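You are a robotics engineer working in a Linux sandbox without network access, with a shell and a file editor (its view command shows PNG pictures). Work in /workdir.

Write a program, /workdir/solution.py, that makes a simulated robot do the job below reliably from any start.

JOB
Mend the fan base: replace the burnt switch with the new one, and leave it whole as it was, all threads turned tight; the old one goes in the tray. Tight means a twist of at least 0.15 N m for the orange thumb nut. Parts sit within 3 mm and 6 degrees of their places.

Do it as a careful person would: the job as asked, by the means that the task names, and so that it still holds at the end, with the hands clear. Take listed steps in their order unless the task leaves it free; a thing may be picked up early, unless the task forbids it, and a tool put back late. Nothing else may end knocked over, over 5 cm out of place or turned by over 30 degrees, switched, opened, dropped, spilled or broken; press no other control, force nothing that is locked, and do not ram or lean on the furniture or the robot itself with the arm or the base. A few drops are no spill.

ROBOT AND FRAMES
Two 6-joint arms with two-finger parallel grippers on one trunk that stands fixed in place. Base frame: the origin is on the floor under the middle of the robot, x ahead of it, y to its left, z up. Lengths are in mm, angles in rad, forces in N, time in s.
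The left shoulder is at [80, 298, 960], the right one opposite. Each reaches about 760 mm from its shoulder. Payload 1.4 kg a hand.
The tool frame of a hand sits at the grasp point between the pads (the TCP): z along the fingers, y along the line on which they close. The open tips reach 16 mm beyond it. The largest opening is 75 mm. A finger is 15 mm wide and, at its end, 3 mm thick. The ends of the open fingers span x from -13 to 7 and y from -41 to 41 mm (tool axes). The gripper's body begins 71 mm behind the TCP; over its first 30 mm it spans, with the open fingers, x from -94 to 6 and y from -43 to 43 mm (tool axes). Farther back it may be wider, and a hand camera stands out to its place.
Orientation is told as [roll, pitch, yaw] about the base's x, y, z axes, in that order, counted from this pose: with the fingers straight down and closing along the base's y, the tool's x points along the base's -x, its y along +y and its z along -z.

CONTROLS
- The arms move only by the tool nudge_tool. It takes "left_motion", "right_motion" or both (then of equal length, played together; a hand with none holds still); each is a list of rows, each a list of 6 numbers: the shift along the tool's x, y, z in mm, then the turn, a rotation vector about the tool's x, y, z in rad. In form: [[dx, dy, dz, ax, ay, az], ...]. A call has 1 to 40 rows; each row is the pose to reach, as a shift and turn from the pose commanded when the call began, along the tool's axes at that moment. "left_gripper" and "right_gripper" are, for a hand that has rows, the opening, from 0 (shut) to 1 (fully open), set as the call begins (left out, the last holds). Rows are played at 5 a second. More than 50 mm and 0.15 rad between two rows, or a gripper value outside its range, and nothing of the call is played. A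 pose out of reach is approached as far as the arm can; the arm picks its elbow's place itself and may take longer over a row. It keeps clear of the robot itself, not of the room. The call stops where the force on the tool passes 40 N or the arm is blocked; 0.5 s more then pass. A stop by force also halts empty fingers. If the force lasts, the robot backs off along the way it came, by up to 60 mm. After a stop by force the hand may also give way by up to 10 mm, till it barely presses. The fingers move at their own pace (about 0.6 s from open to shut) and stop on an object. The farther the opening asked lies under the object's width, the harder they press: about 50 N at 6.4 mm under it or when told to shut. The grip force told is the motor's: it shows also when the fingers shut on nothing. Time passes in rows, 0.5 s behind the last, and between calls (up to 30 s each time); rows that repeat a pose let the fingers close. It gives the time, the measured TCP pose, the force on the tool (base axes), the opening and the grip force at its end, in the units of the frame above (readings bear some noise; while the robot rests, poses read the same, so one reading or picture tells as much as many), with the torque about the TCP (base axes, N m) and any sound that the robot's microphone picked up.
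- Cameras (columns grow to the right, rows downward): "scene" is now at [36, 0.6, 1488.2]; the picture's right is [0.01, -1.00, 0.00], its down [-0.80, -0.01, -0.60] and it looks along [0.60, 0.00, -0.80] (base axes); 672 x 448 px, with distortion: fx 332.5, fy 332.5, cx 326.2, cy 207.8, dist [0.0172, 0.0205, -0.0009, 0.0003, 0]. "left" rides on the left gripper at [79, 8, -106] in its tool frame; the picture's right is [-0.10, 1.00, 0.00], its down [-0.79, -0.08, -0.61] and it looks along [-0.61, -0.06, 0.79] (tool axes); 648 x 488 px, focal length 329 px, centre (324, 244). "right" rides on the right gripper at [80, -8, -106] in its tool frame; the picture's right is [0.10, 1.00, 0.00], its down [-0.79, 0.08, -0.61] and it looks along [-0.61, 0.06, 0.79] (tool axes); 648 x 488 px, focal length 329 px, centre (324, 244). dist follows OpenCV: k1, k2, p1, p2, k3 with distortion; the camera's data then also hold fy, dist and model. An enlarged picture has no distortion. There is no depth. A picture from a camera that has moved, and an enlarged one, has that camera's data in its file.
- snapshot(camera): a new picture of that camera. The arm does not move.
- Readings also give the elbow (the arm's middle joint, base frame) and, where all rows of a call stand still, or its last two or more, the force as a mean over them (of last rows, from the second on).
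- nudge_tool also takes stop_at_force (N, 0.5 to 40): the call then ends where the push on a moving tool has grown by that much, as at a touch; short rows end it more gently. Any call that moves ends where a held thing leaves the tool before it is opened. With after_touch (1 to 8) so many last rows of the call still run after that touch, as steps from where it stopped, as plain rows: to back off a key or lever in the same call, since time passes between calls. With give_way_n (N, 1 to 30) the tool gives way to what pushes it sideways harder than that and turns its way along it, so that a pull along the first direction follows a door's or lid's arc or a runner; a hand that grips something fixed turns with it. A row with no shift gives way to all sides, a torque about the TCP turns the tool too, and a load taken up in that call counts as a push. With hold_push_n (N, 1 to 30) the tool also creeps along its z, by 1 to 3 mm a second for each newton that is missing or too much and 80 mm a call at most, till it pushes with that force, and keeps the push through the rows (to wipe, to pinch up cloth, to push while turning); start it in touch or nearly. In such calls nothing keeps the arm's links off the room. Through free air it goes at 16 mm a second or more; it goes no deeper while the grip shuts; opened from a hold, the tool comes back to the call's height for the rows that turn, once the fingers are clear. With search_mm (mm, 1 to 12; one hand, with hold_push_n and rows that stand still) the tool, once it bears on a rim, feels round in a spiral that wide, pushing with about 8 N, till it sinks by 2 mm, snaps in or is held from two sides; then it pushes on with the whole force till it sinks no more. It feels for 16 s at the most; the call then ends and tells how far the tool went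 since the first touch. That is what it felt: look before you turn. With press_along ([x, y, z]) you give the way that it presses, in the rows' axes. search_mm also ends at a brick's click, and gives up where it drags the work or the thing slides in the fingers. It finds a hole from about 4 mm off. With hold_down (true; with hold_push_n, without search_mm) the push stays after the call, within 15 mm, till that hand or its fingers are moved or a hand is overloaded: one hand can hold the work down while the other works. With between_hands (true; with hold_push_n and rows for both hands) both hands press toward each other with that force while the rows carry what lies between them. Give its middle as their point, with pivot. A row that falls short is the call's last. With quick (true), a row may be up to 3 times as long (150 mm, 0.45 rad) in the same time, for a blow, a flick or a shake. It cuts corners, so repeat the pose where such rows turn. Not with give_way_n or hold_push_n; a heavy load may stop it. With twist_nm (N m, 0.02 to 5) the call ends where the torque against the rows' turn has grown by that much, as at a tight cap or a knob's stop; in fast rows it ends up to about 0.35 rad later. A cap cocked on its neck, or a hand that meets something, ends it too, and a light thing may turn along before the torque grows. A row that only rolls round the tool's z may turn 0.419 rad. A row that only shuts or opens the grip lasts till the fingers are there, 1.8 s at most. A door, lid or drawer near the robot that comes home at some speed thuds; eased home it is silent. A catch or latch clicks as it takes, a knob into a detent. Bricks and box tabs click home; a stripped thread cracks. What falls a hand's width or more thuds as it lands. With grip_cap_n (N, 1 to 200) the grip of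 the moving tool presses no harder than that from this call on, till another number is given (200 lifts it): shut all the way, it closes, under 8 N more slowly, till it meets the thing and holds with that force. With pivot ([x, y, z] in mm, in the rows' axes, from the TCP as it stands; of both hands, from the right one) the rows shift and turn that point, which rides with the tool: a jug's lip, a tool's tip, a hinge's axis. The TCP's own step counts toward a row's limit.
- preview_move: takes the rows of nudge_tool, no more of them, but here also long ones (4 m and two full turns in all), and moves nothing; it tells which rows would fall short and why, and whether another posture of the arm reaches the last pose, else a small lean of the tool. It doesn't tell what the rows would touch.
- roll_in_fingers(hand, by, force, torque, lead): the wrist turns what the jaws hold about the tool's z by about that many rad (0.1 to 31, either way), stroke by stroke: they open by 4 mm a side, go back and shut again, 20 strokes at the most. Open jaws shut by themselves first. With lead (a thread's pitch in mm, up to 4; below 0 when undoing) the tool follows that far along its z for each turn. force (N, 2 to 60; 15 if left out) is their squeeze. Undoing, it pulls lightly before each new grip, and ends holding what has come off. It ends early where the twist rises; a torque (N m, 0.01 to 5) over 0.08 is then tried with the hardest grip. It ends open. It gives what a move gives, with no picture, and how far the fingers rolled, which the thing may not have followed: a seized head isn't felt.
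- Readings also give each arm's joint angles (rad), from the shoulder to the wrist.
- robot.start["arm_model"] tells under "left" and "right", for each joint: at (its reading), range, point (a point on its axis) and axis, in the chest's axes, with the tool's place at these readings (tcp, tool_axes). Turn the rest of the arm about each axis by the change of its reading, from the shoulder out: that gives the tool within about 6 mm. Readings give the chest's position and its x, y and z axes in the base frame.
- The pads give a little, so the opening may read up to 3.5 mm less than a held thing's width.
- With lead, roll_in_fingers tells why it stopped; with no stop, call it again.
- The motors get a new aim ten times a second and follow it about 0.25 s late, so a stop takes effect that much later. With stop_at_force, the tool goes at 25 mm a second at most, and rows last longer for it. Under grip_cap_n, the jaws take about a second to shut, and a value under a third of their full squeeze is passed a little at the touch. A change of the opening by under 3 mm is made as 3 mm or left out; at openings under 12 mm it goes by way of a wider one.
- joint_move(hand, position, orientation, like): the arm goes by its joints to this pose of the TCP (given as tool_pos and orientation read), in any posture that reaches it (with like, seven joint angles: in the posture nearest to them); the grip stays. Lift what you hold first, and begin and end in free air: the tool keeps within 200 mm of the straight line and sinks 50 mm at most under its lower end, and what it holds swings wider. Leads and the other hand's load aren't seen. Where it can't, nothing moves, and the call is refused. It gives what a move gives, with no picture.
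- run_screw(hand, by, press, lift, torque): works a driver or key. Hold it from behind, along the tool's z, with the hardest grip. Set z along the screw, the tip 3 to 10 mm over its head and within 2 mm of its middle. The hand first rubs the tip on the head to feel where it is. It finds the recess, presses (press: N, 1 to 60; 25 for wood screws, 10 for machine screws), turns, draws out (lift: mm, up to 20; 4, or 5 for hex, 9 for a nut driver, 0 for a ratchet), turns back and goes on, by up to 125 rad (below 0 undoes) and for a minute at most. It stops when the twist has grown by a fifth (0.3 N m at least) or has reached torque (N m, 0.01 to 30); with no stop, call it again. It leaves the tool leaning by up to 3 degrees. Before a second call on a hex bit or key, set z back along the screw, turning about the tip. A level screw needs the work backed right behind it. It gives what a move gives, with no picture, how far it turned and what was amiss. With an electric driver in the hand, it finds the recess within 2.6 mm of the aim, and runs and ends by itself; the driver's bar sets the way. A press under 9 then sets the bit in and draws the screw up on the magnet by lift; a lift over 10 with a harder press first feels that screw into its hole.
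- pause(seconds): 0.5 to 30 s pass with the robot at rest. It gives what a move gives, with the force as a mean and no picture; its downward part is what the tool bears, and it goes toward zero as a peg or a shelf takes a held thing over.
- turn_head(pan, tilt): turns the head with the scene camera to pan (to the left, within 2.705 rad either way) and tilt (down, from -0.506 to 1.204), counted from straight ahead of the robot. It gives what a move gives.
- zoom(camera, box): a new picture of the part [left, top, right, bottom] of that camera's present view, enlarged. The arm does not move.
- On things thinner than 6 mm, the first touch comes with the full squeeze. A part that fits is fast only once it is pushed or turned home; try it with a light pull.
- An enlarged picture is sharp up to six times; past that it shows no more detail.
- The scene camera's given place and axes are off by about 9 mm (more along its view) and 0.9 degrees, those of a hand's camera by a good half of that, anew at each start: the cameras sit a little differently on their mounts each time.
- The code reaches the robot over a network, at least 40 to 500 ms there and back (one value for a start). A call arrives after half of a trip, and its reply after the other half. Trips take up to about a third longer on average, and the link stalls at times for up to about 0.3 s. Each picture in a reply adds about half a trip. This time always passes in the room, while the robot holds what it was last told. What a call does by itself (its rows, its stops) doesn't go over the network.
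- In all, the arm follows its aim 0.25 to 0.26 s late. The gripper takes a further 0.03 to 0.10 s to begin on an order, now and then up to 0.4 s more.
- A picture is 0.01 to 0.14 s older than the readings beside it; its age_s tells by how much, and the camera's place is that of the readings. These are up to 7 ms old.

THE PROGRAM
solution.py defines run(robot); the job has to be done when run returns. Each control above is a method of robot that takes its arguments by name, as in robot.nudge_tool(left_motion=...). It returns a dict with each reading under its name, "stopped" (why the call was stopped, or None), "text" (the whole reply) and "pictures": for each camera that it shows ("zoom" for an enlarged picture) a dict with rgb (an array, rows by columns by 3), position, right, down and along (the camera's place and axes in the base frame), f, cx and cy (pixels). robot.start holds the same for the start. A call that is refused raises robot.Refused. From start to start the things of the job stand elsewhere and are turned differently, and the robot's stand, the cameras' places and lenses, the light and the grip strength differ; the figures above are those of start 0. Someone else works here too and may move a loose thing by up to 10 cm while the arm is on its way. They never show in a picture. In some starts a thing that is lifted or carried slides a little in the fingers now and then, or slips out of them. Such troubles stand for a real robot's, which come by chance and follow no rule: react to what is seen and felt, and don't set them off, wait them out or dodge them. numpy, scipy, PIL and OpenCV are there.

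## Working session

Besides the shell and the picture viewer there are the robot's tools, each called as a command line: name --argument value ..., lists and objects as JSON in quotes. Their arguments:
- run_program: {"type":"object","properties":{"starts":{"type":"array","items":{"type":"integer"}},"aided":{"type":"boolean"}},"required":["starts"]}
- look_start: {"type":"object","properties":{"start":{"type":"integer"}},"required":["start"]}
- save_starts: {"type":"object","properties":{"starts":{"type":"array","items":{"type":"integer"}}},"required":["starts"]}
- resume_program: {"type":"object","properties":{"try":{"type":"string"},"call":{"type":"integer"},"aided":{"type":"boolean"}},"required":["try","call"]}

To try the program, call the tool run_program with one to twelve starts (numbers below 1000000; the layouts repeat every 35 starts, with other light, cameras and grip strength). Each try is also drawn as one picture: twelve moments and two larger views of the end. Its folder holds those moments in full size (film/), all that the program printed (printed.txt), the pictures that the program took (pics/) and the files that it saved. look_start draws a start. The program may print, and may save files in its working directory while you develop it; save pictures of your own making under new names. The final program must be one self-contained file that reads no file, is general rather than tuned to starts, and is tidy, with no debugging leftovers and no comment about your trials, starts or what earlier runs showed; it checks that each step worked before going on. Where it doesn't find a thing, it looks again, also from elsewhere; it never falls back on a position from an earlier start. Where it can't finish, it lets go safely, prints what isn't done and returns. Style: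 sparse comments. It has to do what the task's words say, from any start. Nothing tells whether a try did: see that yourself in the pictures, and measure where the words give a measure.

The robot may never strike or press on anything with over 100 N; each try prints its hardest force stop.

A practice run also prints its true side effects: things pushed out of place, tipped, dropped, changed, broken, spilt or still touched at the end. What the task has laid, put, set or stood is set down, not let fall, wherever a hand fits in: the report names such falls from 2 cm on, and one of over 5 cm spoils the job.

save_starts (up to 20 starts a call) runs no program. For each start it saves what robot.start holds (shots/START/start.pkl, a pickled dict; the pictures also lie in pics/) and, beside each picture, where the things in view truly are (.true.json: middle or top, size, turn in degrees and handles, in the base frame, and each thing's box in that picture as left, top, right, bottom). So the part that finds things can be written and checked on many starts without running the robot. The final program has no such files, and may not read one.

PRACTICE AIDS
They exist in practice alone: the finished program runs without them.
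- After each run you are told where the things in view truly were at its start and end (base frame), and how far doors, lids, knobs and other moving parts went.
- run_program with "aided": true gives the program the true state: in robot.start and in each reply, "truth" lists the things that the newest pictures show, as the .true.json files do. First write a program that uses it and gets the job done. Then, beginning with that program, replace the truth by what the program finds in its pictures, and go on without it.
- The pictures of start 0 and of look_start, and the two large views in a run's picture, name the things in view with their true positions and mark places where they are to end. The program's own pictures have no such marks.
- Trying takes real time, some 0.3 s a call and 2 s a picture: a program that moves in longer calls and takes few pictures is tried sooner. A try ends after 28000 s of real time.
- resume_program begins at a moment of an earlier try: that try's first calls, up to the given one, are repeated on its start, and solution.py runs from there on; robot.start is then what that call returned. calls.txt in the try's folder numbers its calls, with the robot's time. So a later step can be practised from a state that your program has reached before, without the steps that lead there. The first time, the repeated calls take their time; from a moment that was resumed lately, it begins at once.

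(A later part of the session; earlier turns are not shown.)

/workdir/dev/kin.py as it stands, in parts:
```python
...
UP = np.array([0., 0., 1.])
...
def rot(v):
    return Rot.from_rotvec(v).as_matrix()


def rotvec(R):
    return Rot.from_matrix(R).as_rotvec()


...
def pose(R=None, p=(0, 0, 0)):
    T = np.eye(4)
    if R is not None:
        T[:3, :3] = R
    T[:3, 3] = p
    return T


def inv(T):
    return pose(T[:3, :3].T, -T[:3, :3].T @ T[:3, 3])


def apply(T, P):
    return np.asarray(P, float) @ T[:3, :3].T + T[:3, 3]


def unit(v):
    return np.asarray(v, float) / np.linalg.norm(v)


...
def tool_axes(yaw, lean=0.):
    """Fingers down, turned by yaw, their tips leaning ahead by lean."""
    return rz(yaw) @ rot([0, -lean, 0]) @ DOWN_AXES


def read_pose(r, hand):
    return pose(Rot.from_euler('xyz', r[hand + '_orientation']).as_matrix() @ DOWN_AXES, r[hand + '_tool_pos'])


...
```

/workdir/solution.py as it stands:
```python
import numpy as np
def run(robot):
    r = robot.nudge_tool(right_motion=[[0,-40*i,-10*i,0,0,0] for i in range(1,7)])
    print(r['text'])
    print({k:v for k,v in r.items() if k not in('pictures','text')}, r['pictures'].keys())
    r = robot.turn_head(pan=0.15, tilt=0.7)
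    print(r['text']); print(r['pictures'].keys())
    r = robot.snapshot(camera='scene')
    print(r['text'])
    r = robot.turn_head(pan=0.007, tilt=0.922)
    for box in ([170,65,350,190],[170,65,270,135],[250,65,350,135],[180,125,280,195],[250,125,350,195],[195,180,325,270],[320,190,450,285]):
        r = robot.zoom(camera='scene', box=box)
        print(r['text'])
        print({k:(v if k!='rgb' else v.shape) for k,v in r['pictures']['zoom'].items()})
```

```bash
cd /workdir; cat > dev/exp0.py <<'E'
np.set_printoptions(precision=2,suppress=True,linewidth=200)
class Arm:
    def __init__(self, robot, hand):
        self.robot, self.hand = robot, hand
        self.r = robot.start
        self.cmd = read_pose(self.r, hand)
    @property
    def T(self): return read_pose(self.r, self.hand)
    def play(self, poses, grip=None, **kw):
        rows=[]
        for P in poses:
            D = inv(self.cmd) @ P
            rows.append([float(x) for x in np.r_[D[:3,3], rotvec(D[:3,:3])]])
        a={self.hand+'_motion':rows}
        if grip is not None: a[self.hand+'_gripper']=min(1,grip/75)
        self.r = self.robot.nudge_tool(**a, **kw)
        self.cmd = poses[-1]
        extra={k:v for k,v in self.r.items() if not k.startswith(('left_','right_','chest','head','truth','text','pictures')) and k not in('t',) and v is not None and 'joints allow' not in k}
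        if extra: print('   ',extra)
        return self.r
    def line(self, P, step=30, astep=0.12, A=None):
        A = self.cmd if A is None else A
        w = rotvec(A[:3,:3].T@P[:3,:3])
        n = int(max(1,np.ceil(np.linalg.norm(P[:3,3]-A[:3,3])/step), np.ceil(np.linalg.norm(w)/astep)))
        return [pose(A[:3,:3]@rot(w*i/n), A[:3,3]+(P[:3,3]-A[:3,3])*i/n) for i in range(1,n+1)]
    def go(self, P, grip=None, step=30, hold=0, **kw):
        self.play(self.line(P,step)+[P]*hold, grip, **kw)
        self.show()
    def show(self, tag=''):
        T=self.T; h=self.hand
        print(tag, self.r['t'], 'cmd',self.cmd[:3,3],'read-cmd',T[:3,3]-self.cmd[:3,3], np.degrees(rotvec(T[:3,:3]@self.cmd[:3,:3].T)),'F',self.r[h+'_wrist_force'],self.r[h+'_ft_torque'],'w',self.r[h+'_width'],self.r[h+'_finger_force'])
E
cat > dev/main.py <<'E'
import os, pickle
def run(robot):
    print(os.getcwd(), os.path.exists('/workdir/dev/kin.py'))
    L = Arm(robot,'left')
    log=[]
    def snap():
        r=robot.snapshot(camera='left'); log.append((L.r,r))
    P=pose(tool_axes(0),[330,200,930])
    L.go(P); snap()
    for k in range(3):
        L.r=robot.pause(seconds=0.5); L.show('pause')
    for ax in range(3):
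        for d in [1,1,1,1,1,1,-1,-1,-1,-1,-1,-1,-1,-1,-1,-1,2,2]:
            P=P.copy(); P[ax,3]+=d
            L.go(P)
    L.go(P,grip=0,hold=5); snap()
    L.go(P,grip=30,hold=5); snap()
    L.go(P,grip=75,hold=5)
    for yaw,p in [(0,[380,150,930]),(-0.8,[380,150,930]),(-1.57,[380,150,930]),(0.8,[380,150,930]),(1.4,[380,150,930]),(0,[324,218,880]),(0,[436,82,880])]:
        L.go(pose(tool_axes(yaw),p),hold=2); snap()
    pickle.dump(log,open('log.pkl','wb'))
E
cat dev/kin.py dev/exp0.py dev/main.py > solution.py
```

```text
(no output)
```

run_program --starts '[4]' --aided true

```text
start 4: the program ran to its end; ended at 75 s after 78 calls; force stops 0; side effects: none; picture: runs/004_start4/film.png
truly, at the start (base frame, mm): black base cover middle [380.0, 150.0, 838.0], turned -90.0 degrees; new switch middle [375.0, -29.0, 748.0], turned 51.0 degrees; orange thumb nut middle [324.0, 218.0, 828.0], turned -90.0 degrees; orange thumb nut middle [436.0, 82.0, 828.0], turned -90.0 degrees; scrap top [470.0, -150.0, 744.0], turned -90.0 degrees; tray middle [470.0, -150.0, 754.0], turned -90.0 degrees; switch block middle [270.0, -90.0, 745.0], turned -90.0 degrees; leaflet middle [617.0, 256.0, 873.0], turned -81.0 degrees
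truly, at the end (base frame, mm): black base cover middle [380.0, 150.0, 838.0], turned -90.0 degrees; new switch middle [375.0, -29.0, 748.0], turned 51.0 degrees; orange thumb nut middle [324.0, 218.0, 828.0], turned -90.0 degrees; orange thumb nut middle [436.0, 82.0, 828.0], turned -90.0 degrees; scrap top [470.0, -150.0, 744.0], turned -90.0 degrees; tray middle [470.0, -150.0, 754.0], turned -90.0 degrees; leaflet middle [617.0, 256.0, 873.0], turned -81.0 degrees; switch block middle [270.0, -90.0, 745.0], turned -90.0 degrees
0.3] [-0.01, 0.0, 0.03] w 75.0 0.2
 41.1 cmd [330. 200. 933.] read-cmd [-0.9 -1.5  0.2] [-0.17  0.29  0.17] F [0.8, -1.1, 0.0] [-0.01, 0.01, 0.02] w 75.0 0.1
 41.9 cmd [330. 200. 932.] read-cmd [-1.2 -1.2  0.7] [-0.17  0.4   0.29] F [1.4, -0.5, 0.8] [-0.01, 0.04, 0.02] w 75.0 0.1
 42.7 cmd [330. 200. 931.] read-cmd [-1.9 -1.1  0.8] [-0.06  0.52  0.29] F [1.6, 0.0, -0.6] [0.01, 0.02, 0.02] w 75.0 0.1
 43.5 cmd [330. 200. 930.] read-cmd [-1.3 -1.2  1. ] [-0.23  0.29  0.34] F [0.3, 0.3, 0.7] [-0.04, 0.06, 0.0] w 75.0 0.1
 44.3 cmd [330. 200. 929.] read-cmd [-1.5 -1.1  0.8] [-0.23  0.29  0.23] F [1.2, -0.5, 0.6] [0.01, -0.01, 0.01] w 75.0 0.1
 45.1 cmd [330. 200. 928.] read-cmd [-0.7 -1.3  1.3] [-0.23  0.17  0.34] F [-0.3, -0.1, 0.6] [-0.02, 0.03, 0.0] w 75.0 0.1
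 45.9 cmd [330. 200. 927.] read-cmd [-1.2 -0.8  1.2] [-0.23  0.29  0.34] F [0.9, -0.7, 1.0] [0.03, 0.0, -0.03] w 75.0 0.1
 46.7 cmd [330. 200. 926.] read-cmd [-1.7 -1.3  1. ] [-0.23  0.29  0.34] F [0.8, -0.1, 1.4] [-0.02, 0.02, 0.04] w 75.0 0.1
 47.5 cmd [330. 200. 928.] read-cmd [-0.7 -1.3 -0.2] [-0.17  0.11  0.29] F [-2.3, 0.9, -0.9] [-0.02, 0.03, 0.04] w 75.0 0.1
 48.3 cmd [330. 200. 930.] read-cmd [ 0.8 -2.  -0.6] [-0.29 -0.23  0.17] F [-0.7, -0.5, -1.5] [-0.03, 0.01, 0.02] w 75.0 0.1
 50.5 cmd [330. 200. 930.] read-cmd [ 0.7 -1.9 -0.3] [-0.29 -0.23  0.29] F [1.6, -1.2, 0.1] [-0.02, -0.04, 0.04] w 0.0 40.2
 52.6 cmd [330. 200. 930.] read-cmd [ 0.3 -1.5 -0.2] [-0.29 -0.    0.29] F [-2.4, 0.5, -0.6] [-0.05, -0.01, 0.0] w 30.0 0.1
 55.0 cmd [330. 200. 930.] read-cmd [ 0.6 -1.5 -0.1] [-0.29 -0.12  0.23] F [-0.3, 0.2, -1.1] [-0.05, 0.08, 0.02] w 75.0 0.0
 56.6 cmd [380. 150. 930.] read-cmd [ 0.3 -0.4 -0.2] [-0.4  -0.23 -0.29] F [-3.2, 0.2, -0.3] [-0.02, 0.0, -0.03] w 75.0 0.1
 59.2 cmd [380. 150. 930.] read-cmd [ 1.7 -1.4  0.1] [-0.32 -0.08  0.57] F [0.5, -0.3, 0.5] [0.0, -0.01, 0.01] w 75.0 0.1
 61.8 cmd [380. 150. 930.] read-cmd [-1.8  0.5 -1.2] [0.11 0.69 0.57] F [-0.3, 0.4, -1.3] [-0.01, 0.03, 0.0] w 75.0 0.0
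 66.9 cmd [380. 150. 930.] read-cmd [-1.7  0.2 -1.2] [-0.01  0.73 -0.52] F [2.8, -0.4, 0.7] [0.04, 0.06, -0.03] w 75.0 0.0
 69.1 cmd [380. 150. 930.] read-cmd [-1.5  0.2 -1.7] [-0.05  0.71 -0.52] F [1.0, -1.3, -0.1] [-0.03, 0.03, -0.05] w 75.0 0.1
 72.7 cmd [324. 218. 880.] read-cmd [-1.6 -1.1 -0.2] [-0.    0.52  0.46] F [1.5, -0.9, -0.3] [-0.02, -0.03, 0.0] w 75.0 0.0
 75.0 cmd [436.  82. 880.] read-cmd [ 0.6 -1.4  1.8] [-0.52 -0.28 -0.4 ] F [-3.3, 2.5, -1.0] [-0.01, -0.02, -0.01] w 75.0 0.0
```

```bash
cd /workdir; head -45 runs/004_start4/printed.txt | cut -c1-110; cat > dev/mont.py <<'E'
import sys
from PIL import Image, ImageDraw
# mont.py out cols scale files...
out,cols,sc=sys.argv[1],int(sys.argv[2]),float(sys.argv[3]); fs=sys.argv[4:]
ims=[Image.open(f).convert('RGB') for f in fs]
w=int(max(i.width for i in ims)*sc); h=int(max(i.height for i in ims)*sc)
W=Image.new('RGB',(w*cols,h*((len(ims)+cols-1)//cols)))
for j,im in enumerate(ims):
    im=im.resize((int(im.width*sc),int(im.height*sc)),Image.LANCZOS)
    ImageDraw.Draw(im).text((3,3),fs[j].split('/')[-1],fill=(255,255,0))
    W.paste(im,(w*(j%cols),h*(j//cols)))
W.save(out)
E
ls runs/004_start4 runs/004_start4/pics; python3 dev/mont.py dev/a.png 3 1 $(ls runs/004_start4/pics/*left.png | tail -9)
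```

```text
/workdir/runs/004_start4 True
 1.5 cmd [330. 200. 930.] read-cmd [-2.8 -1.1  1.6] [-0.12  0.69  0.29] F [0.2, -0.1, 1.2] [-0.04, 0.04, 0.04]
pause 2.8 cmd [330. 200. 930.] read-cmd [-2.  -1.7  0.3] [-0.17  0.4   0.29] F [-0.3, -0.6, 0.4] [-0.02, 0.02,
pause 3.9 cmd [330. 200. 930.] read-cmd [-2.  -1.7  0.3] [-0.17  0.4   0.29] F [1.0, -0.2, 0.0] [0.01, 0.04, 0
pause 5.0 cmd [330. 200. 930.] read-cmd [-2.1 -1.6  0.2] [-0.17  0.4   0.29] F [0.6, 0.1, 0.1] [-0.04, 0.03, -
 5.8 cmd [331. 200. 930.] read-cmd [-2.5 -1.3  0.5] [-0.23  0.29  0.29] F [-2.4, -0.3, -0.6] [-0.03, 0.03, 0.0
 6.6 cmd [332. 200. 930.] read-cmd [-2.8 -0.9  0.1] [-0.23  0.29  0.4 ] F [-1.9, 0.7, -0.5] [-0.02, 0.0, 0.03]
 7.4 cmd [333. 200. 930.] read-cmd [-1.7 -1.4  0.7] [-0.29  0.23  0.4 ] F [-1.3, -0.1, -0.5] [-0.04, 0.01, 0.0
 8.2 cmd [334. 200. 930.] read-cmd [-1.7 -1.2  0.2] [-0.29  0.23  0.4 ] F [-2.4, 1.1, 0.5] [-0.03, 0.03, 0.02]
 9.0 cmd [335. 200. 930.] read-cmd [-1.  -1.5  0.7] [-0.29  0.11  0.4 ] F [-1.6, 1.2, -1.0] [0.0, 0.03, 0.01] 
 9.8 cmd [336. 200. 930.] read-cmd [-1.6 -1.2  0.2] [-0.29  0.11  0.4 ] F [-2.7, 0.5, -0.3] [-0.02, 0.02, 0.03
 10.6 cmd [335. 200. 930.] read-cmd [-0.7 -1.6  0.3] [-0.29  0.11  0.29] F [-2.0, 0.6, -0.6] [-0.05, 0.04, 0.0
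 11.4 cmd [334. 200. 930.] read-cmd [ 0.1 -1.4  0.3] [-0.29  0.11  0.29] F [2.1, -1.1, -0.1] [-0.06, -0.03, -0
 12.2 cmd [333. 200. 930.] read-cmd [-0.4 -1.2 -0.5] [-0.17  0.29  0.29] F [2.2, 0.1, -0.2] [-0.01, 0.01, 0.02
 13.0 cmd [332. 200. 930.] read-cmd [-0.9 -0.9 -0.2] [-0.23  0.4   0.29] F [2.0, -1.0, 0.2] [-0.01, 0.02, -0.0
 13.8 cmd [331. 200. 930.] read-cmd [-1.1 -1.5 -0.6] [-0.17  0.52  0.12] F [3.1, -0.2, 0.4] [0.0, 0.02, -0.02]
 14.6 cmd [330. 200. 930.] read-cmd [-1.1 -0.8 -0.2] [-0.17  0.4   0.17] F [2.7, -1.0, 0.4] [-0.04, 0.03, -0.0
 15.4 cmd [329. 200. 930.] read-cmd [-1.7 -0.9 -0.6] [-0.06  0.57  0.11] F [1.9, -0.2, 1.1] [-0.02, 0.04, -0.0
 16.2 cmd [328. 200. 930.] read-cmd [-0.9 -0.9 -0.1] [-0.17  0.52  0.12] F [2.1, -0.2, 0.3] [-0.01, 0.01, 0.0]
 17.0 cmd [327. 200. 930.] read-cmd [-1.4 -0.4 -0.7] [-0.06  0.57  0.11] F [2.0, -1.2, -0.2] [0.0, 0.03, 0.01]
 17.8 cmd [326. 200. 930.] read-cmd [-0.9 -0.4 -0.3] [-0.06  0.57  0.11] F [1.0, -0.5, 0.6] [-0.01, 0.0, -0.02
 18.6 cmd [328. 200. 930.] read-cmd [-2.9 -0.5 -0.8] [-0.06  0.57  0.  ] F [-0.6, -0.6, -0.7] [0.01, 0.01, 0.0
 19.4 cmd [330. 200. 930.] read-cmd [-1.9 -0.9  0.2] [-0.17  0.23  0.11] F [-0.9, 1.0, -0.9] [0.01, 0.0, 0.02]
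 20.2 cmd [330. 201. 930.] read-cmd [-1.9 -1.1  0.4] [-0.17  0.23  0.23] F [-2.0, 0.3, -0.4] [-0.05, 0.01, 0.0
 21.0 cmd [330. 202. 930.] read-cmd [-1.7 -1.6  0.3] [-0.17  0.23  0.29] F [-0.6, -0.2, 0.0] [-0.01, 0.02, 0.0
 21.8 cmd [330. 203. 930.] read-cmd [-2.1 -1.2 -0.2] [-0.17  0.29  0.4 ] F [0.7, -0.3, 0.3] [-0.02, 0.02, 0.01
 22.6 cmd [330. 204. 930.] read-cmd [-1.7 -1.8 -0.1] [-0.17  0.29  0.4 ] F [-1.0, 0.3, -0.6] [0.01, 0.04, -0.0
 23.4 cmd [330. 205. 930.] read-cmd [-1.1 -1.1  0. ] [-0.17  0.29  0.4 ] F [0.7, -0.2, 0.4] [0.01, 0.02, 0.04]
 24.2 cmd [330. 206. 930.] read-cmd [-1.2 -1.8  0. ] [-0.17  0.29  0.4 ] F [2.7, -1.3, 0.7] [-0.02, 0.05, -0.0
 25.0 cmd [330. 205. 930.] read-cmd [-1.3 -0.7 -0.1] [-0.17  0.29  0.29] F [0.9, -0.8, -0.1] [-0.03, 0.03, -0.
 25.8 cmd [330. 204. 930.] read-cmd [-1.5 -0.6 -0.1] [-0.17  0.29  0.23] F [0.1, 0.6, -0.2] [-0.01, 0.0, 0.03]
 26.6 cmd [330. 203. 930.] read-cmd [-1.8 -0.7  0.1] [-0.23  0.29 -0.11] F [-2.8, 0.9, -0.1] [0.02, 0.0, 0.0] 
 27.4 cmd [330. 202. 930.] read-cmd [-2.  -0.4  0.1] [-0.23  0.29 -0.11] F [0.1, 1.1, -0.1] [-0.03, 0.03, 0.0]
 28.2 cmd [330. 201. 930.] read-cmd [-2.  -0.5  0.2] [-0.23  0.23 -0.29] F [0.4, 0.7, 0.2] [-0.03, 0.04, 0.01]
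 29.0 cmd [330. 200. 930.] read-cmd [-2.1  0.3  0.2] [-0.23  0.23 -0.29] F [-0.3, 0.4, 1.1] [0.0, 0.0, -0.02] 
 29.8 cmd [330. 199. 930.] read-cmd [-1.4 -0.3  0.3] [-0.23  0.23 -0.29] F [-1.4, 1.1, -1.0] [-0.02, 0.01, -0.
 30.6 cmd [330. 198. 930.] read-cmd [-1.9 -0.8  0.2] [-0.23  0.23 -0.29] F [-0.6, 1.0, 0.1] [0.0, 0.02, 0.01] 
 31.4 cmd [330. 197. 930.] read-cmd [-1.9  0.  -0.2] [-0.23  0.29 -0.29] F [-1.7, 0.9, -0.2] [0.0, 0.03, -0.03
 32.2 cmd [330. 196. 930.] read-cmd [-1.1 -0.1  0.4] [-0.23  0.23 -0.29] F [-2.8, 1.1, 0.0] [0.03, 0.01, -0.01
 33.0 cmd [330. 198. 930.] read-cmd [-1.2 -1.5  0.1] [-0.23  0.11 -0.11] F [1.5, 0.2, 0.5] [-0.02, 0.05, 0.0] 
 33.9 cmd [330. 200. 930.] read-cmd [-0.5 -1.6  0.5] [-0.17  0.23  0.29] F [0.4, -0.6, -0.3] [-0.04, 0.0, -0.0
 34.6 cmd [330. 200. 931.] read-cmd [-0.5 -1.5 -0.5] [-0.17  0.23  0.29] F [0.6, -0.5, 0.3] [-0.03, 0.02, 0.0]
 35.5 cmd [330. 200. 932.] read-cmd [-0.3 -1.2 -1.3] [-0.17  0.11  0.29] F [-2.2, -0.5, -0.5] [-0.03, 0.02, 0.
 36.2 cmd [330. 200. 933.] read-cmd [-0.2 -1.7 -2. ] [-0.29  0.11  0.29] F [0.1, -0.3, -1.1] [-0.05, 0.01, -0.
 37.0 cmd [330. 200. 934.] read-cmd [ 0.  -1.4 -2.6] [-0.29  0.11  0.29] F [-0.4, -0.5, -1.4] [-0.02, -0.04, -
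runs/004_start4:
calls.txt
film
film.png
log.pkl
pics
printed.txt
solution.py

runs/004_start4/pics:
000_left.json
000_left.png
000_right.json
000_right.png
000_scene.json
000_scene.png
002_left.json
002_left.png
070_left.json
070_left.png
072_left.json
072_left.png
076_left.json
076_left.png
078_left.json
078_left.png
081_left.json
081_left.png
084_left.json
084_left.png
086_left.json
086_left.png
089_left.json
089_left.png
091_left.json
091_left.png
```

View /workdir/dev/a.png

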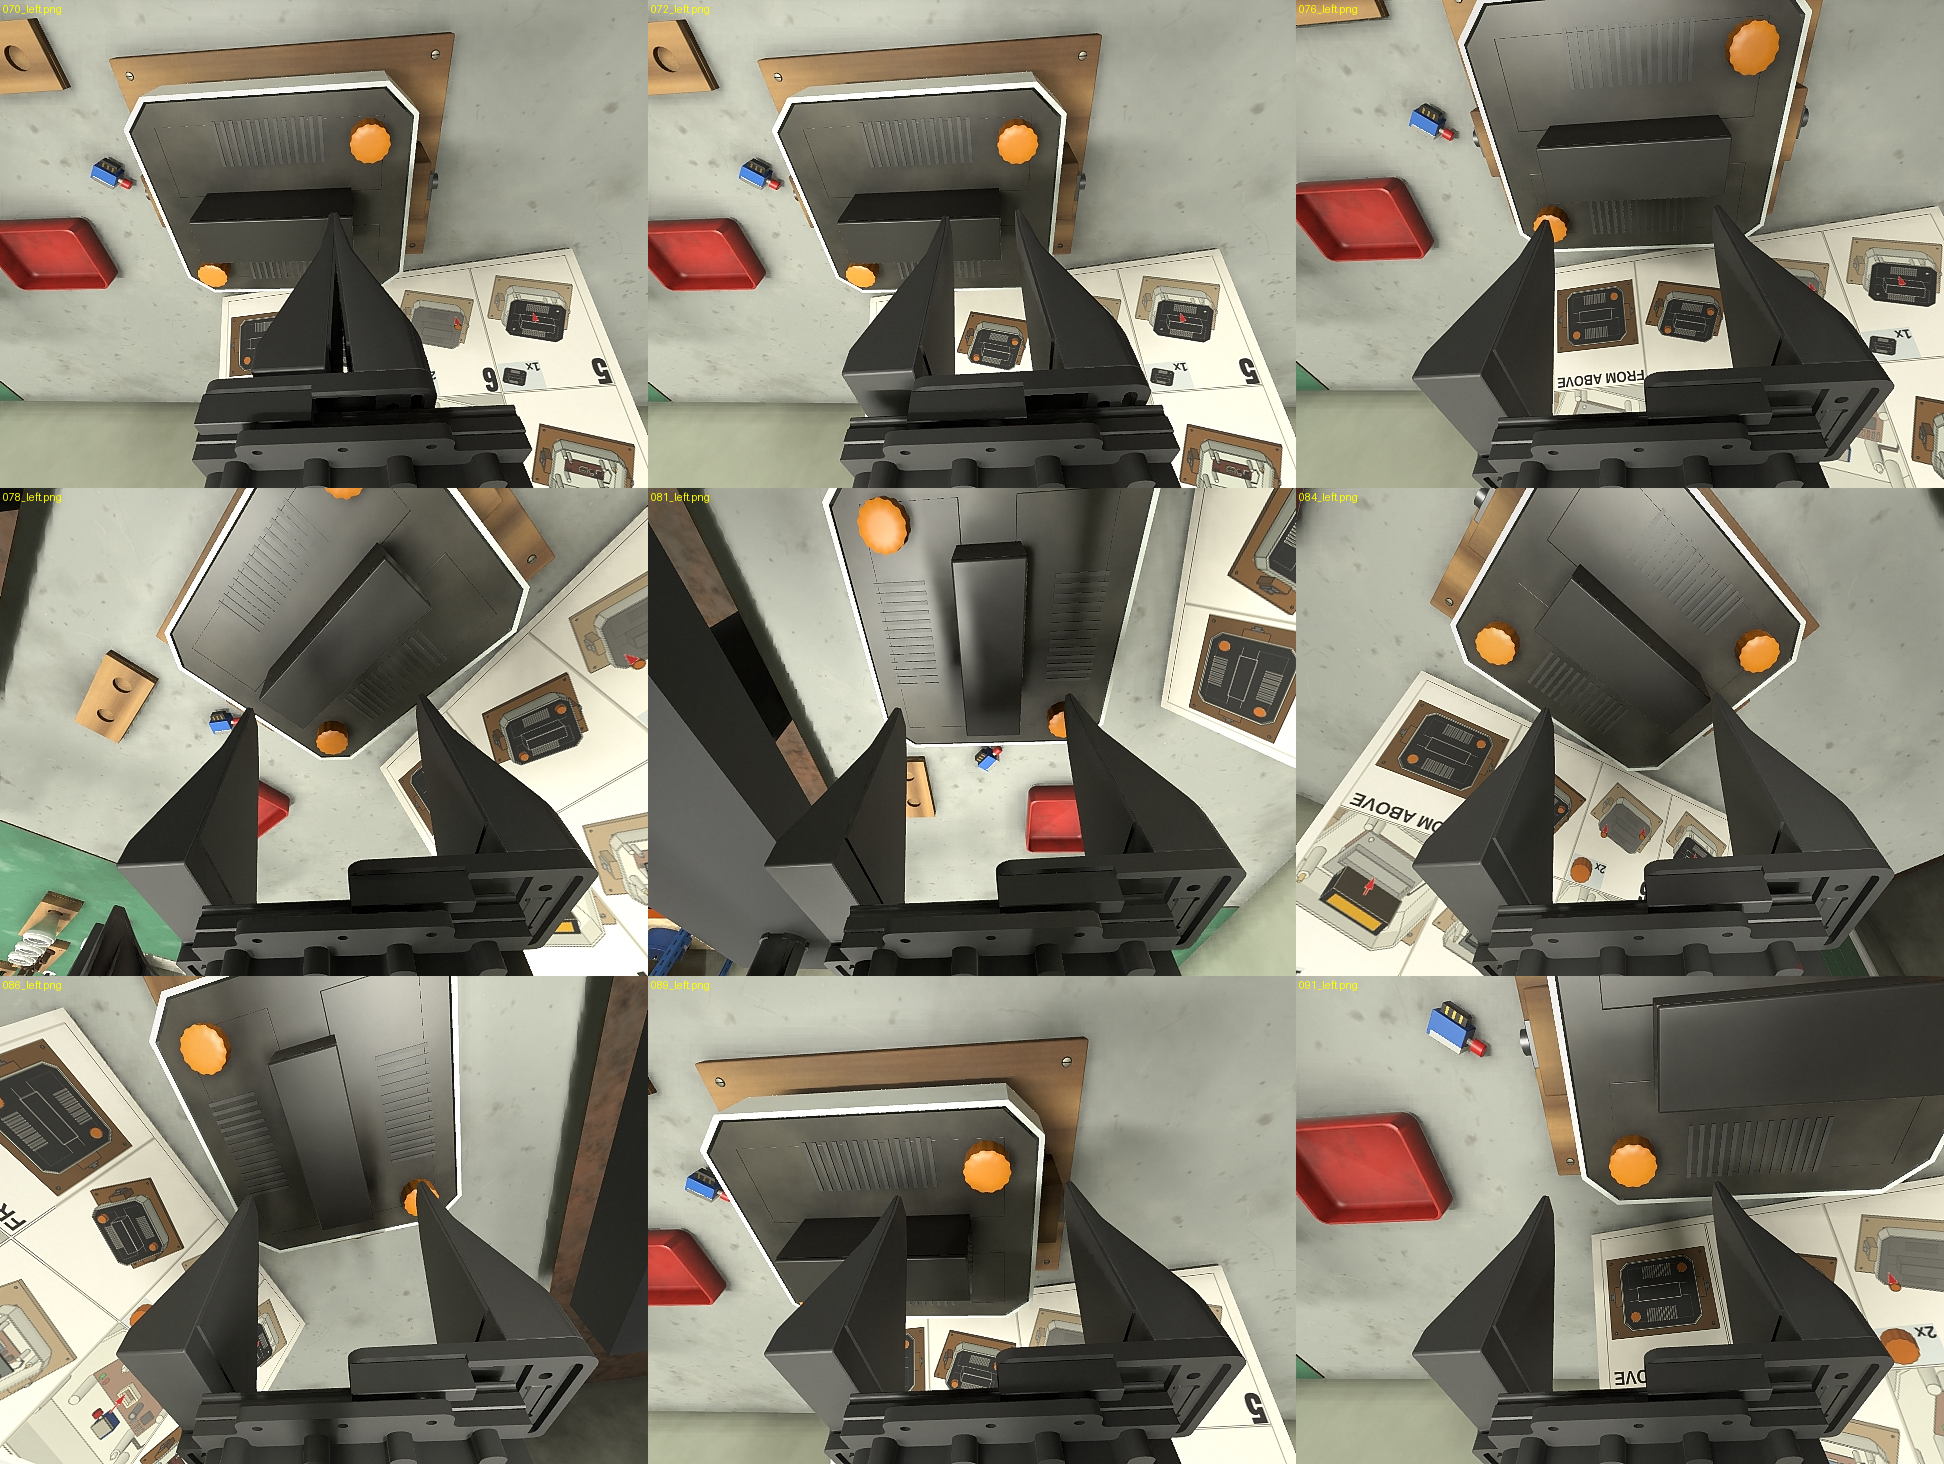

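```bash
cd /workdir; cat > dev/io_.py <<'E'
import json, numpy as np
from PIL import Image
def load(path):
    path=path.replace('.png','').replace('.json','')
    d=json.load(open(path+'.json'))
    d={k:(np.array(v) if isinstance(v,list) else v) for k,v in d.items()}
    d['rgb']=np.array(Image.open(path+'.png').convert('RGB'))
    return d
E
cat > dev/t1.py <<'E'
import sys; sys.path.insert(0,'dev')
from kin import *
from io_ import load
np.set_printoptions(precision=1,suppress=True,linewidth=200)
p=load('runs/003_start0/pics/010_zoom')
def bp(u,v,z):
    d=p['right']*(u-p['cx'])/p['f']+p['down']*(v-p['cy'])/p['f']+p['along']
    return p['position']+d*(z-p['position'][2])/d[2]-[530,150,740]
print('nuts',bp(167,240,835),bp(476,60,835))
for u,v in [(188,24), (508,28), (541,52), (534,280), (481,320), (141,319), (99,280), (153,47)]: print(bp(u,v,820))
print('handle')
for u,v in [(207,82),(436,84),(436,146),(196,142)]: print(bp(u,v,861))
print('board')
for u,v in [(131,85),(610,89),(604,420),(50,416)]: print(bp(u,v,750))
E
python3 dev/t1.py; python3 - <<'E'
from PIL import Image
a=Image.open('/workdir/runs/004_start4/pics/089_left.png').crop((240,80,440,280)).resize((800,800),Image.BICUBIC)
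b=Image.open('/workdir/runs/004_start4/pics/072_left.png').crop((230,190,430,390)).resize((800,800),Image.BICUBIC)
W=Image.new('RGB',(1600,800));W.paste(a,(0,0));W.paste(b.point(lambda v:255*(v/255)**0.6),(800,0));W.save('/workdir/dev/a.png')
E
```

```text
nuts [-61.4  89.7  95. ] [ 50.5 -48.   95. ]
[ 86.8 110.2  80. ]
[ 85.3 -61.   80. ]
[ 68.8 -79.5  80. ]
[-72.8 -83.7  80. ]
[-95.1 -60.2  80. ]
[-95.8  98.9  80. ]
[-74.5 123.2  80. ]
[ 70.5 125.8  80. ]
handle
[ 13.8  78.2 121. ]
[ 13.5 -33.7 121. ]
[-24.3 -37.2 121. ]
[-22.9  77.  121. ]
board
[101.1 161.6  10. ]
[ 100.4 -113.2   10. ]
[-110.2 -116.1   10. ]
[-110.2  159.    10. ]
```

View /workdir/dev/a.png

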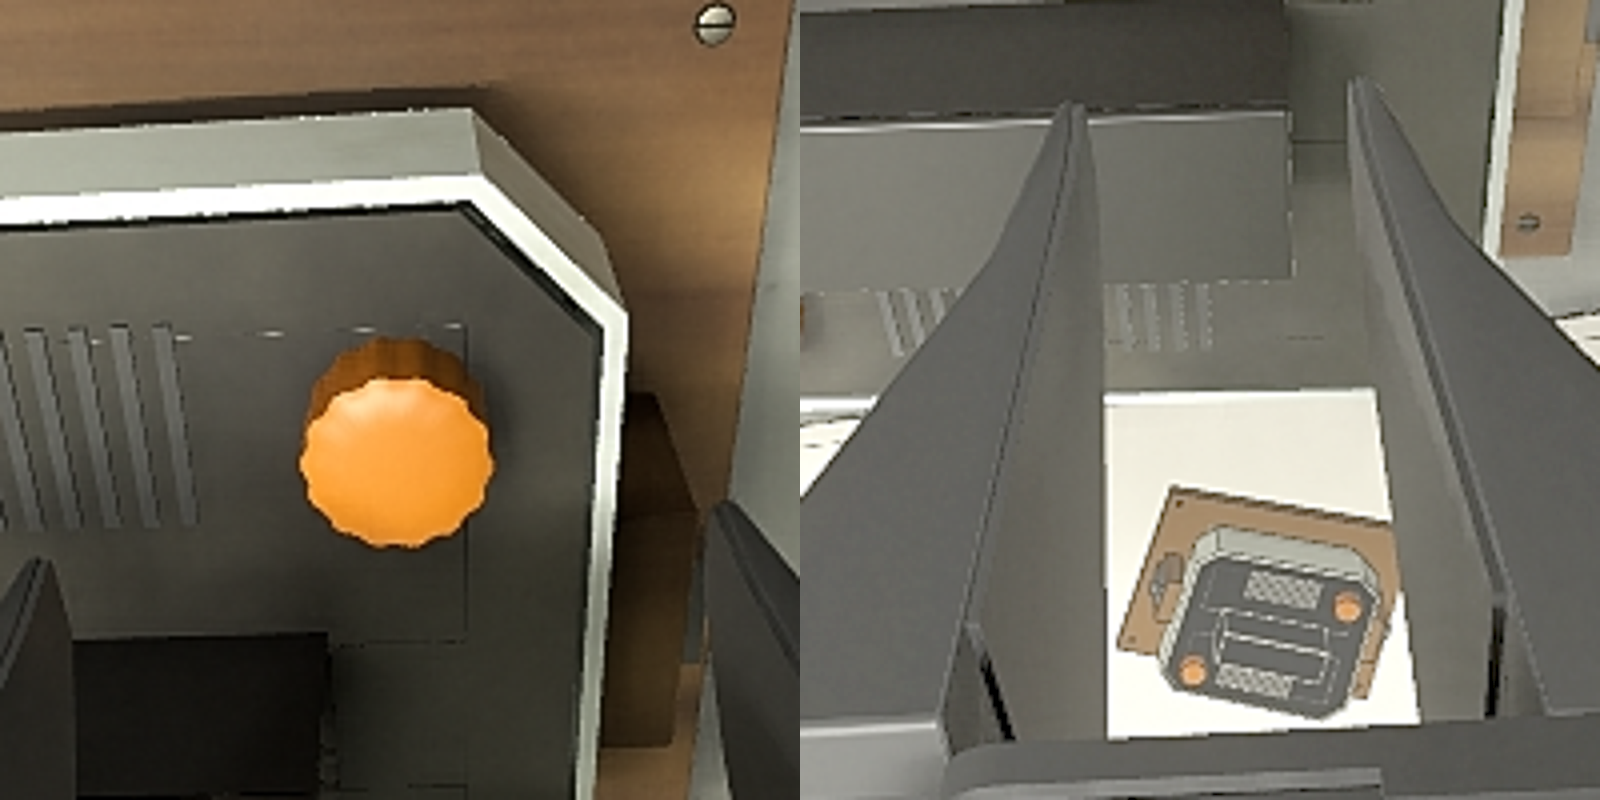

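```bash
cd /workdir; cat > dev/vis.py <<'E'
import cv2
from scipy import ndimage


class View:
    """A picture with its lens; T is the camera's told place in the base frame."""

    def __init__(self, pic):
        self.rgb = np.asarray(pic['rgb'])
        self.f, self.c = float(pic['f']), np.array([pic['cx'], pic['cy']], float) - 0.5
        if pic.get('dist') is not None:
            K = np.array([[self.f, 0, self.c[0]], [0, pic.get('fy', self.f), self.c[1]], [0, 0, 1]])
            flat = K.copy()
            flat[1, 1] = self.f
            self.rgb = cv2.undistort(self.rgb, K, np.array(pic['dist'], float), None, flat)
        self.h, self.w = self.rgb.shape[:2]
        R = np.c_[pic['right'], pic['down'], pic['along']]
        self.T = pose(Rot.from_matrix(R).as_matrix(), pic['position'])
        self.layers = {}

    def project(self, Pc):
        Pc = np.asarray(Pc, float)
        return Pc[..., :2] / np.maximum(Pc[..., 2:], 1.) * self.f + self.c

    def rays(self, uv):
        uv = (np.asarray(uv, float) - self.c) / self.f
        return np.concatenate([uv, np.ones(uv.shape[:-1] + (1,))], -1)

    def on_plane(self, cam, uv, z):
        d = self.rays(uv) @ cam[:3, :3].T
        return cam[:3, 3] + d * ((z - cam[2, 3]) / np.minimum(d[..., 2:], -1e-3))

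    def layer(self, name):
        if name not in self.layers:
            r, g, b = cv2.GaussianBlur(self.rgb.astype(np.float32), (0, 0), 0.7).transpose(2, 0, 1)
            self.layers[name] = {
                'grey': lambda: (r + g + b) / 3, 'warm': lambda: r - b, 'blue': lambda: b - r,
                'red': lambda: r - g, 'pale': lambda: np.minimum(r, b)}[name]()
        return self.layers[name]

    def sample(self, name, uv):
        uv = np.asarray(uv, np.float32)
        flat = uv.reshape(-1, uv.shape[-2], 2)
        return cv2.remap(self.layer(name), flat[..., 0], flat[..., 1], cv2.INTER_LINEAR,
                         borderMode=cv2.BORDER_REPLICATE).reshape(uv.shape[:-1])

    def inside(self, uv, margin=2):
        return (uv > margin).all(-1) & (uv < np.array([self.w, self.h]) - 1 - margin).all(-1)


class Edges:
    """Points along a thing's edges: place, direction, the side where the layer is higher, and the layer."""

    def __init__(self):
        self.P, self.D, self.B, self.layer = np.zeros((0, 3)), np.zeros((0, 3)), np.zeros((0, 3)), np.zeros(0, 'U6')

    def add(self, P, D, B, layer):
        self.P = np.r_[self.P, P]
        self.D = np.r_[self.D, np.broadcast_to(D, P.shape)]
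        self.B = np.r_[self.B, np.broadcast_to(B, P.shape)]
        self.layer = np.r_[self.layer, [layer] * len(P)]
        return self

    def line(self, a, b, high=(0, 0, 0), layer='grey', n=8):
        a, b = np.array(a, float), np.array(b, float)
        t = (np.arange(n)[:, None] + 0.75) / (n + 0.5)
        return self.add(a + (b - a) * t, unit(b - a), np.array(high, float), layer)

    def loop(self, pts, inward, layer='grey', step=4.):
        """A level outline, anticlockwise; inward is 1 where the inside is higher, -1 where lower, 0 if either."""
        for a, b in zip(pts, np.roll(pts, -1, 0)):
            self.line(a, b, inward * np.cross(UP, unit(b - a)), layer, max(2, int(np.linalg.norm(b - a) / step + 0.3)))
        return self

    def ring(self, c, r, inward, layer='grey', n=24):
        a = np.arange(n) * 2 * np.pi / n
        out = np.c_[np.cos(a), np.sin(a), 0 * a]
        return self.add(c + r * out, np.cross(UP, out), -inward * out, layer)

    def join(self, other, T=np.eye(4)):
        self.P = np.r_[self.P, apply(T, other.P)]
        self.D = np.r_[self.D, other.D @ T[:3, :3].T]
        self.B = np.r_[self.B, other.B @ T[:3, :3].T]
        self.layer = np.r_[self.layer, other.layer]
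        return self

    def only(self, keep):
        e = Edges()
        e.P, e.D, e.B, e.layer = self.P[keep], self.D[keep], self.B[keep], self.layer[keep]
        return e


def outline(hx, hy, z, cut=0., at=(0, 0)):
    if cut:
        pts = [(hx, hy - cut), (hx - cut, hy), (cut - hx, hy), (-hx, hy - cut)]
    else:
        pts = [(hx, hy), (-hx, hy)]
    pts = np.r_[pts, np.negative(pts)] + at
    return np.c_[pts, np.full(len(pts), float(z))]


def edge_frames(view, e, T):
    Pc = apply(T, e.P)
    uv = view.project(Pc)
    t = view.project(Pc + e.D @ T[:3, :3].T * 0.1) - uv
    t /= np.maximum(np.linalg.norm(t, axis=1, keepdims=True), 1e-9)
    n = np.c_[-t[:, 1], t[:, 0]]
    sign = np.sign(np.round(((view.project(Pc + e.B @ T[:3, :3].T * 0.1) - uv) * n).sum(1), 9))
    return Pc, uv, t, n, sign


def edge_slopes(view, e, T, reach):
    """The slope across each edge, at half-pixel steps to either side."""
    Pc, uv, t, n, sign = edge_frames(view, e, T)
    s = np.arange(-2 * int(np.ceil(reach)) - 2, 2 * int(np.ceil(reach)) + 3) / 2
    grid = uv[:, None, None] + np.array([-1.5, 0, 1.5])[None, :, None, None] * t[:, None, None] + s[None, None, :, None] * n[:, None, None]
    prof = np.zeros((len(uv), len(s)))
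    for name in set(e.layer):
        k = e.layer == name
        prof[k] = view.sample(name, grid[k]).mean(1)
    g = (prof[:, 2:] - prof[:, :-2])
    g = np.where(sign[:, None] == 0, np.abs(g), g * sign[:, None])
    g[~(view.inside(uv) & (Pc[:, 2] > 10))] = 0
    return uv, n, s[1:-1], g


def match_edges(view, e, T, reach, floor=3.):
    uv, n, s, g = edge_slopes(view, e, T, reach)
    peak = np.zeros_like(g)
    peak[:, 1:-1] = g[:, 1:-1] * ((g[:, 1:-1] >= g[:, :-2]) & (g[:, 1:-1] > g[:, 2:]) & (g[:, 1:-1] > floor))
    j = np.argmax(np.sqrt(np.maximum(peak, 0)) * np.exp(-0.5 * (s / reach) ** 2), 1)
    i = np.arange(len(j))
    top = peak[i, j]
    j = np.clip(j, 1, len(s) - 2)
    a, b, c = g[i, j - 1], g[i, j], g[i, j + 1]
    off = s[j] + np.clip(0.25 * (a - c) / np.minimum(a - 2 * b + c, -1e-6), -0.5, 0.5)
    return uv + n * off[:, None], n, off, top / (top + 8.)
E
cat > dev/ba.py <<'E'
import sys; sys.path.insert(0,'/workdir/dev')
exec(open('/workdir/dev/kin.py').read()); exec(open('/workdir/dev/vis.py').read())
from io_ import load
from scipy.optimize import least_squares
from PIL import Image
np.set_printoptions(precision=2,suppress=True,linewidth=200)
def d6(x): return pose(rot(x[3:]),x[:3])
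def draw(view,e,T,sc=2,col=(255,0,255),img=None,box=None):
    if img is None: img=cv2.resize(view.rgb,None,fx=sc,fy=sc,interpolation=cv2.INTER_CUBIC)
    if e is None: return img
    uv=view.project(apply(T,e.P))
    for u in uv:
        if np.abs(u).max()<1e4: cv2.circle(img,tuple(np.round(((u+0.5)*sc-0.5)*16).astype(int)),14,col,-1,cv2.LINE_AA,4)
    return img
def sheet(ims,cols,path):
    h=max(i.shape[0] for i in ims); w=max(i.shape[1] for i in ims)
    W=np.zeros((h*((len(ims)+cols-1)//cols),w*cols,3),np.uint8)
    for j,i in enumerate(ims): W[h*(j//cols):h*(j//cols)+i.shape[0],w*(j%cols):w*(j%cols)+i.shape[1]]=i
    Image.fromarray(W).save(path)
def ba(views,Ts,model,par,free,reaches,fixposes=False,verbose=True,prior=0.02):
    """model(par,i,T)->Edges ; Ts model->camera"""
    Ts=[T.copy() for T in Ts]; par=dict(par)
    for reach in reaches:
        M=[match_edges(v,model(par,i,T),T,reach) for i,(v,T) in enumerate(zip(views,Ts))]
        for it in range(3):
            n=len(views); nf=len(free)
            H=np.zeros((6*n+nf,)*2); g=np.zeros(6*n+nf); allr=[]
            for i,(v,T,(q,nn,off,w)) in enumerate(zip(views,Ts,M)):
                e=model(par,i,T)
                f=lambda P,TT:((v.project(apply(TT,P))-q)*nn).sum(1)
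                r=f(e.P,T)
                J=[]
                for k in range(6):
                    x=np.zeros(6); x[k]=1e-3 if k<3 else 1e-5
                    J.append((f(e.P,T@d6(x))-r)/x[k])
                for k in free:
                    p2=dict(par); p2[k]+=1e-3
                    e2=model(p2,i,T)
                    J.append((f(e2.P,T)-r)/1e-3 if len(e2.P)==len(e.P) else 0*r)
                J=np.array(J).T
                ww=w/(1+(r/max(0.4,reach/4))**2)**2
                idx=np.r_[6*i:6*i+6,6*n:6*n+nf]
                H[np.ix_(idx,idx)]+=J.T@(J*ww[:,None]); g[idx]+=J.T@(ww*r)
                allr.append(r[w>0])
            H+=np.diag(np.r_[np.tile([1e9 if fixposes else 1e-2]*3+[1e13 if fixposes else 100]*3,n),[prior]*nf])
            x=-np.linalg.solve(H,g)
            Ts=[T@d6(x[6*i:6*i+6]) for i,T in enumerate(Ts)]
            for k,dx in zip(free,x[6*n:]): par[k]+=dx
    if verbose:
        sd=np.sqrt(np.diag(np.linalg.inv(H))[6*n:])*0.4
        print('med res',np.array([np.median(np.abs(r)) for r in allr]))
        print(', '.join(f'{k}={par[k]:.2f}({s:.2f})' for k,s in zip(free,sd)))
    return Ts,par
E
cat > dev/t2.py <<'E'
exec(open('/workdir/dev/ba.py').read())
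import glob
fs=sorted(glob.glob('runs/004_start4/pics/*left.png'))[1:]
views=[View(load(f)) for f in fs]
F=pose(None,[380,150,740])
def octa(e,hx,hy,z,cut,inw,layer='grey'):
    pts=outline(hx,hy,z,cut)
    for k,(a,b) in enumerate(zip(pts,np.roll(pts,-1,0))):
        e.line(a,b,inw*np.cross(UP,unit(b-a)),layer,8 if k%2==0 else 30)
def model(p,i,T):
    e=Edges()
    octa(e,p['ox'],p['oy'],p['rz'],p['oc'],1,'pale'); octa(e,p['ix'],p['iy'],p['rz'],p['ic'],-1,'pale')
    for s in(1,-1): e.ring([-56*s,68*s,95],p['nr'],1,'warm')
    pts=outline(p['bx'],p['by'],p['bz'])
    for a,b in zip(pts,np.roll(pts,-1,0)): e.line(a,b,np.cross(UP,unit(b-a)),'warm',30)
    return e
par=dict(ox=90,oy=101,rz=80,oc=22,ix=86.5,iy=97,ic=20,nr=12.5,bx=104,by=136,bz=10)
Ts=[inv(v.T)@F for v in views]
Ts,par=ba(views,Ts,model,par,[],[30,20,15,10,6,4])
Ts,par=ba(views,Ts,model,par,list(par),[6,4,3,2,2])
for v,T in zip(views,Ts):
    cam=F@inv(T); print(v.T[:3,3], cam[:3,3]-v.T[:3,3], np.degrees(rotvec(cam[:3,:3]@v.T[:3,:3].T)))
sheet([draw(v,model(par,0,T),T,1) for v,T in zip(views,Ts)][1:],3,'dev/a.png')
E
python3 dev/t2.py
```

```text
med res [0.5  0.45 0.43 0.4  0.5  0.25 0.42 0.32 0.51 0.33]

med res [0.1  0.09 0.1  0.06 0.07 0.08 0.07 0.08 0.09 0.07]
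ox=90.10(0.04), oy=100.09(0.04), rz=81.02(0.07), oc=20.10(0.04), ix=86.81(0.04), iy=96.83(0.04), ic=18.41(0.04), nr=12.76(0.02), bx=105.02(0.06), by=134.85(0.10), bz=11.80(0.19)
[ 249.7  205.9 1037. ] [-7.44 -3.44  8.56] [-2.05  0.6   1.33]
[ 251.1  205.6 1034.5] [-6.9  -3.11  7.61] [-2.07  0.57  1.42]
[ 251.5  205.6 1035. ] [-7.43 -3.08  7.75] [-2.07  0.47  1.36]
[ 301.1  157.8 1034.9] [-6.67 -1.57  7.61] [-1.98  0.69  1.5 ]
[ 331.5  211.  1035.2] [-9.21  4.46  4.45] [-1.67  1.06  1.59]
[ 387.2  229.2 1034.3] [-7.97 11.18  2.39] [-1.29  1.28  1.66]
[ 318.9   98.7 1035.1] [-0.34 -4.99  9.86] [-1.96  0.57  1.29]
[ 358.6   72.8 1034.1] [ 4.31 -3.52 10.39] [-1.82  0.31  1.24]
[244.4 223.6 985.8] [-7.   -2.57  7.59] [-2.08  0.57  1.59]
[356.9  89.1 986.8] [-5.83 -0.91  7.26] [-1.82  0.93  1.4 ]
```

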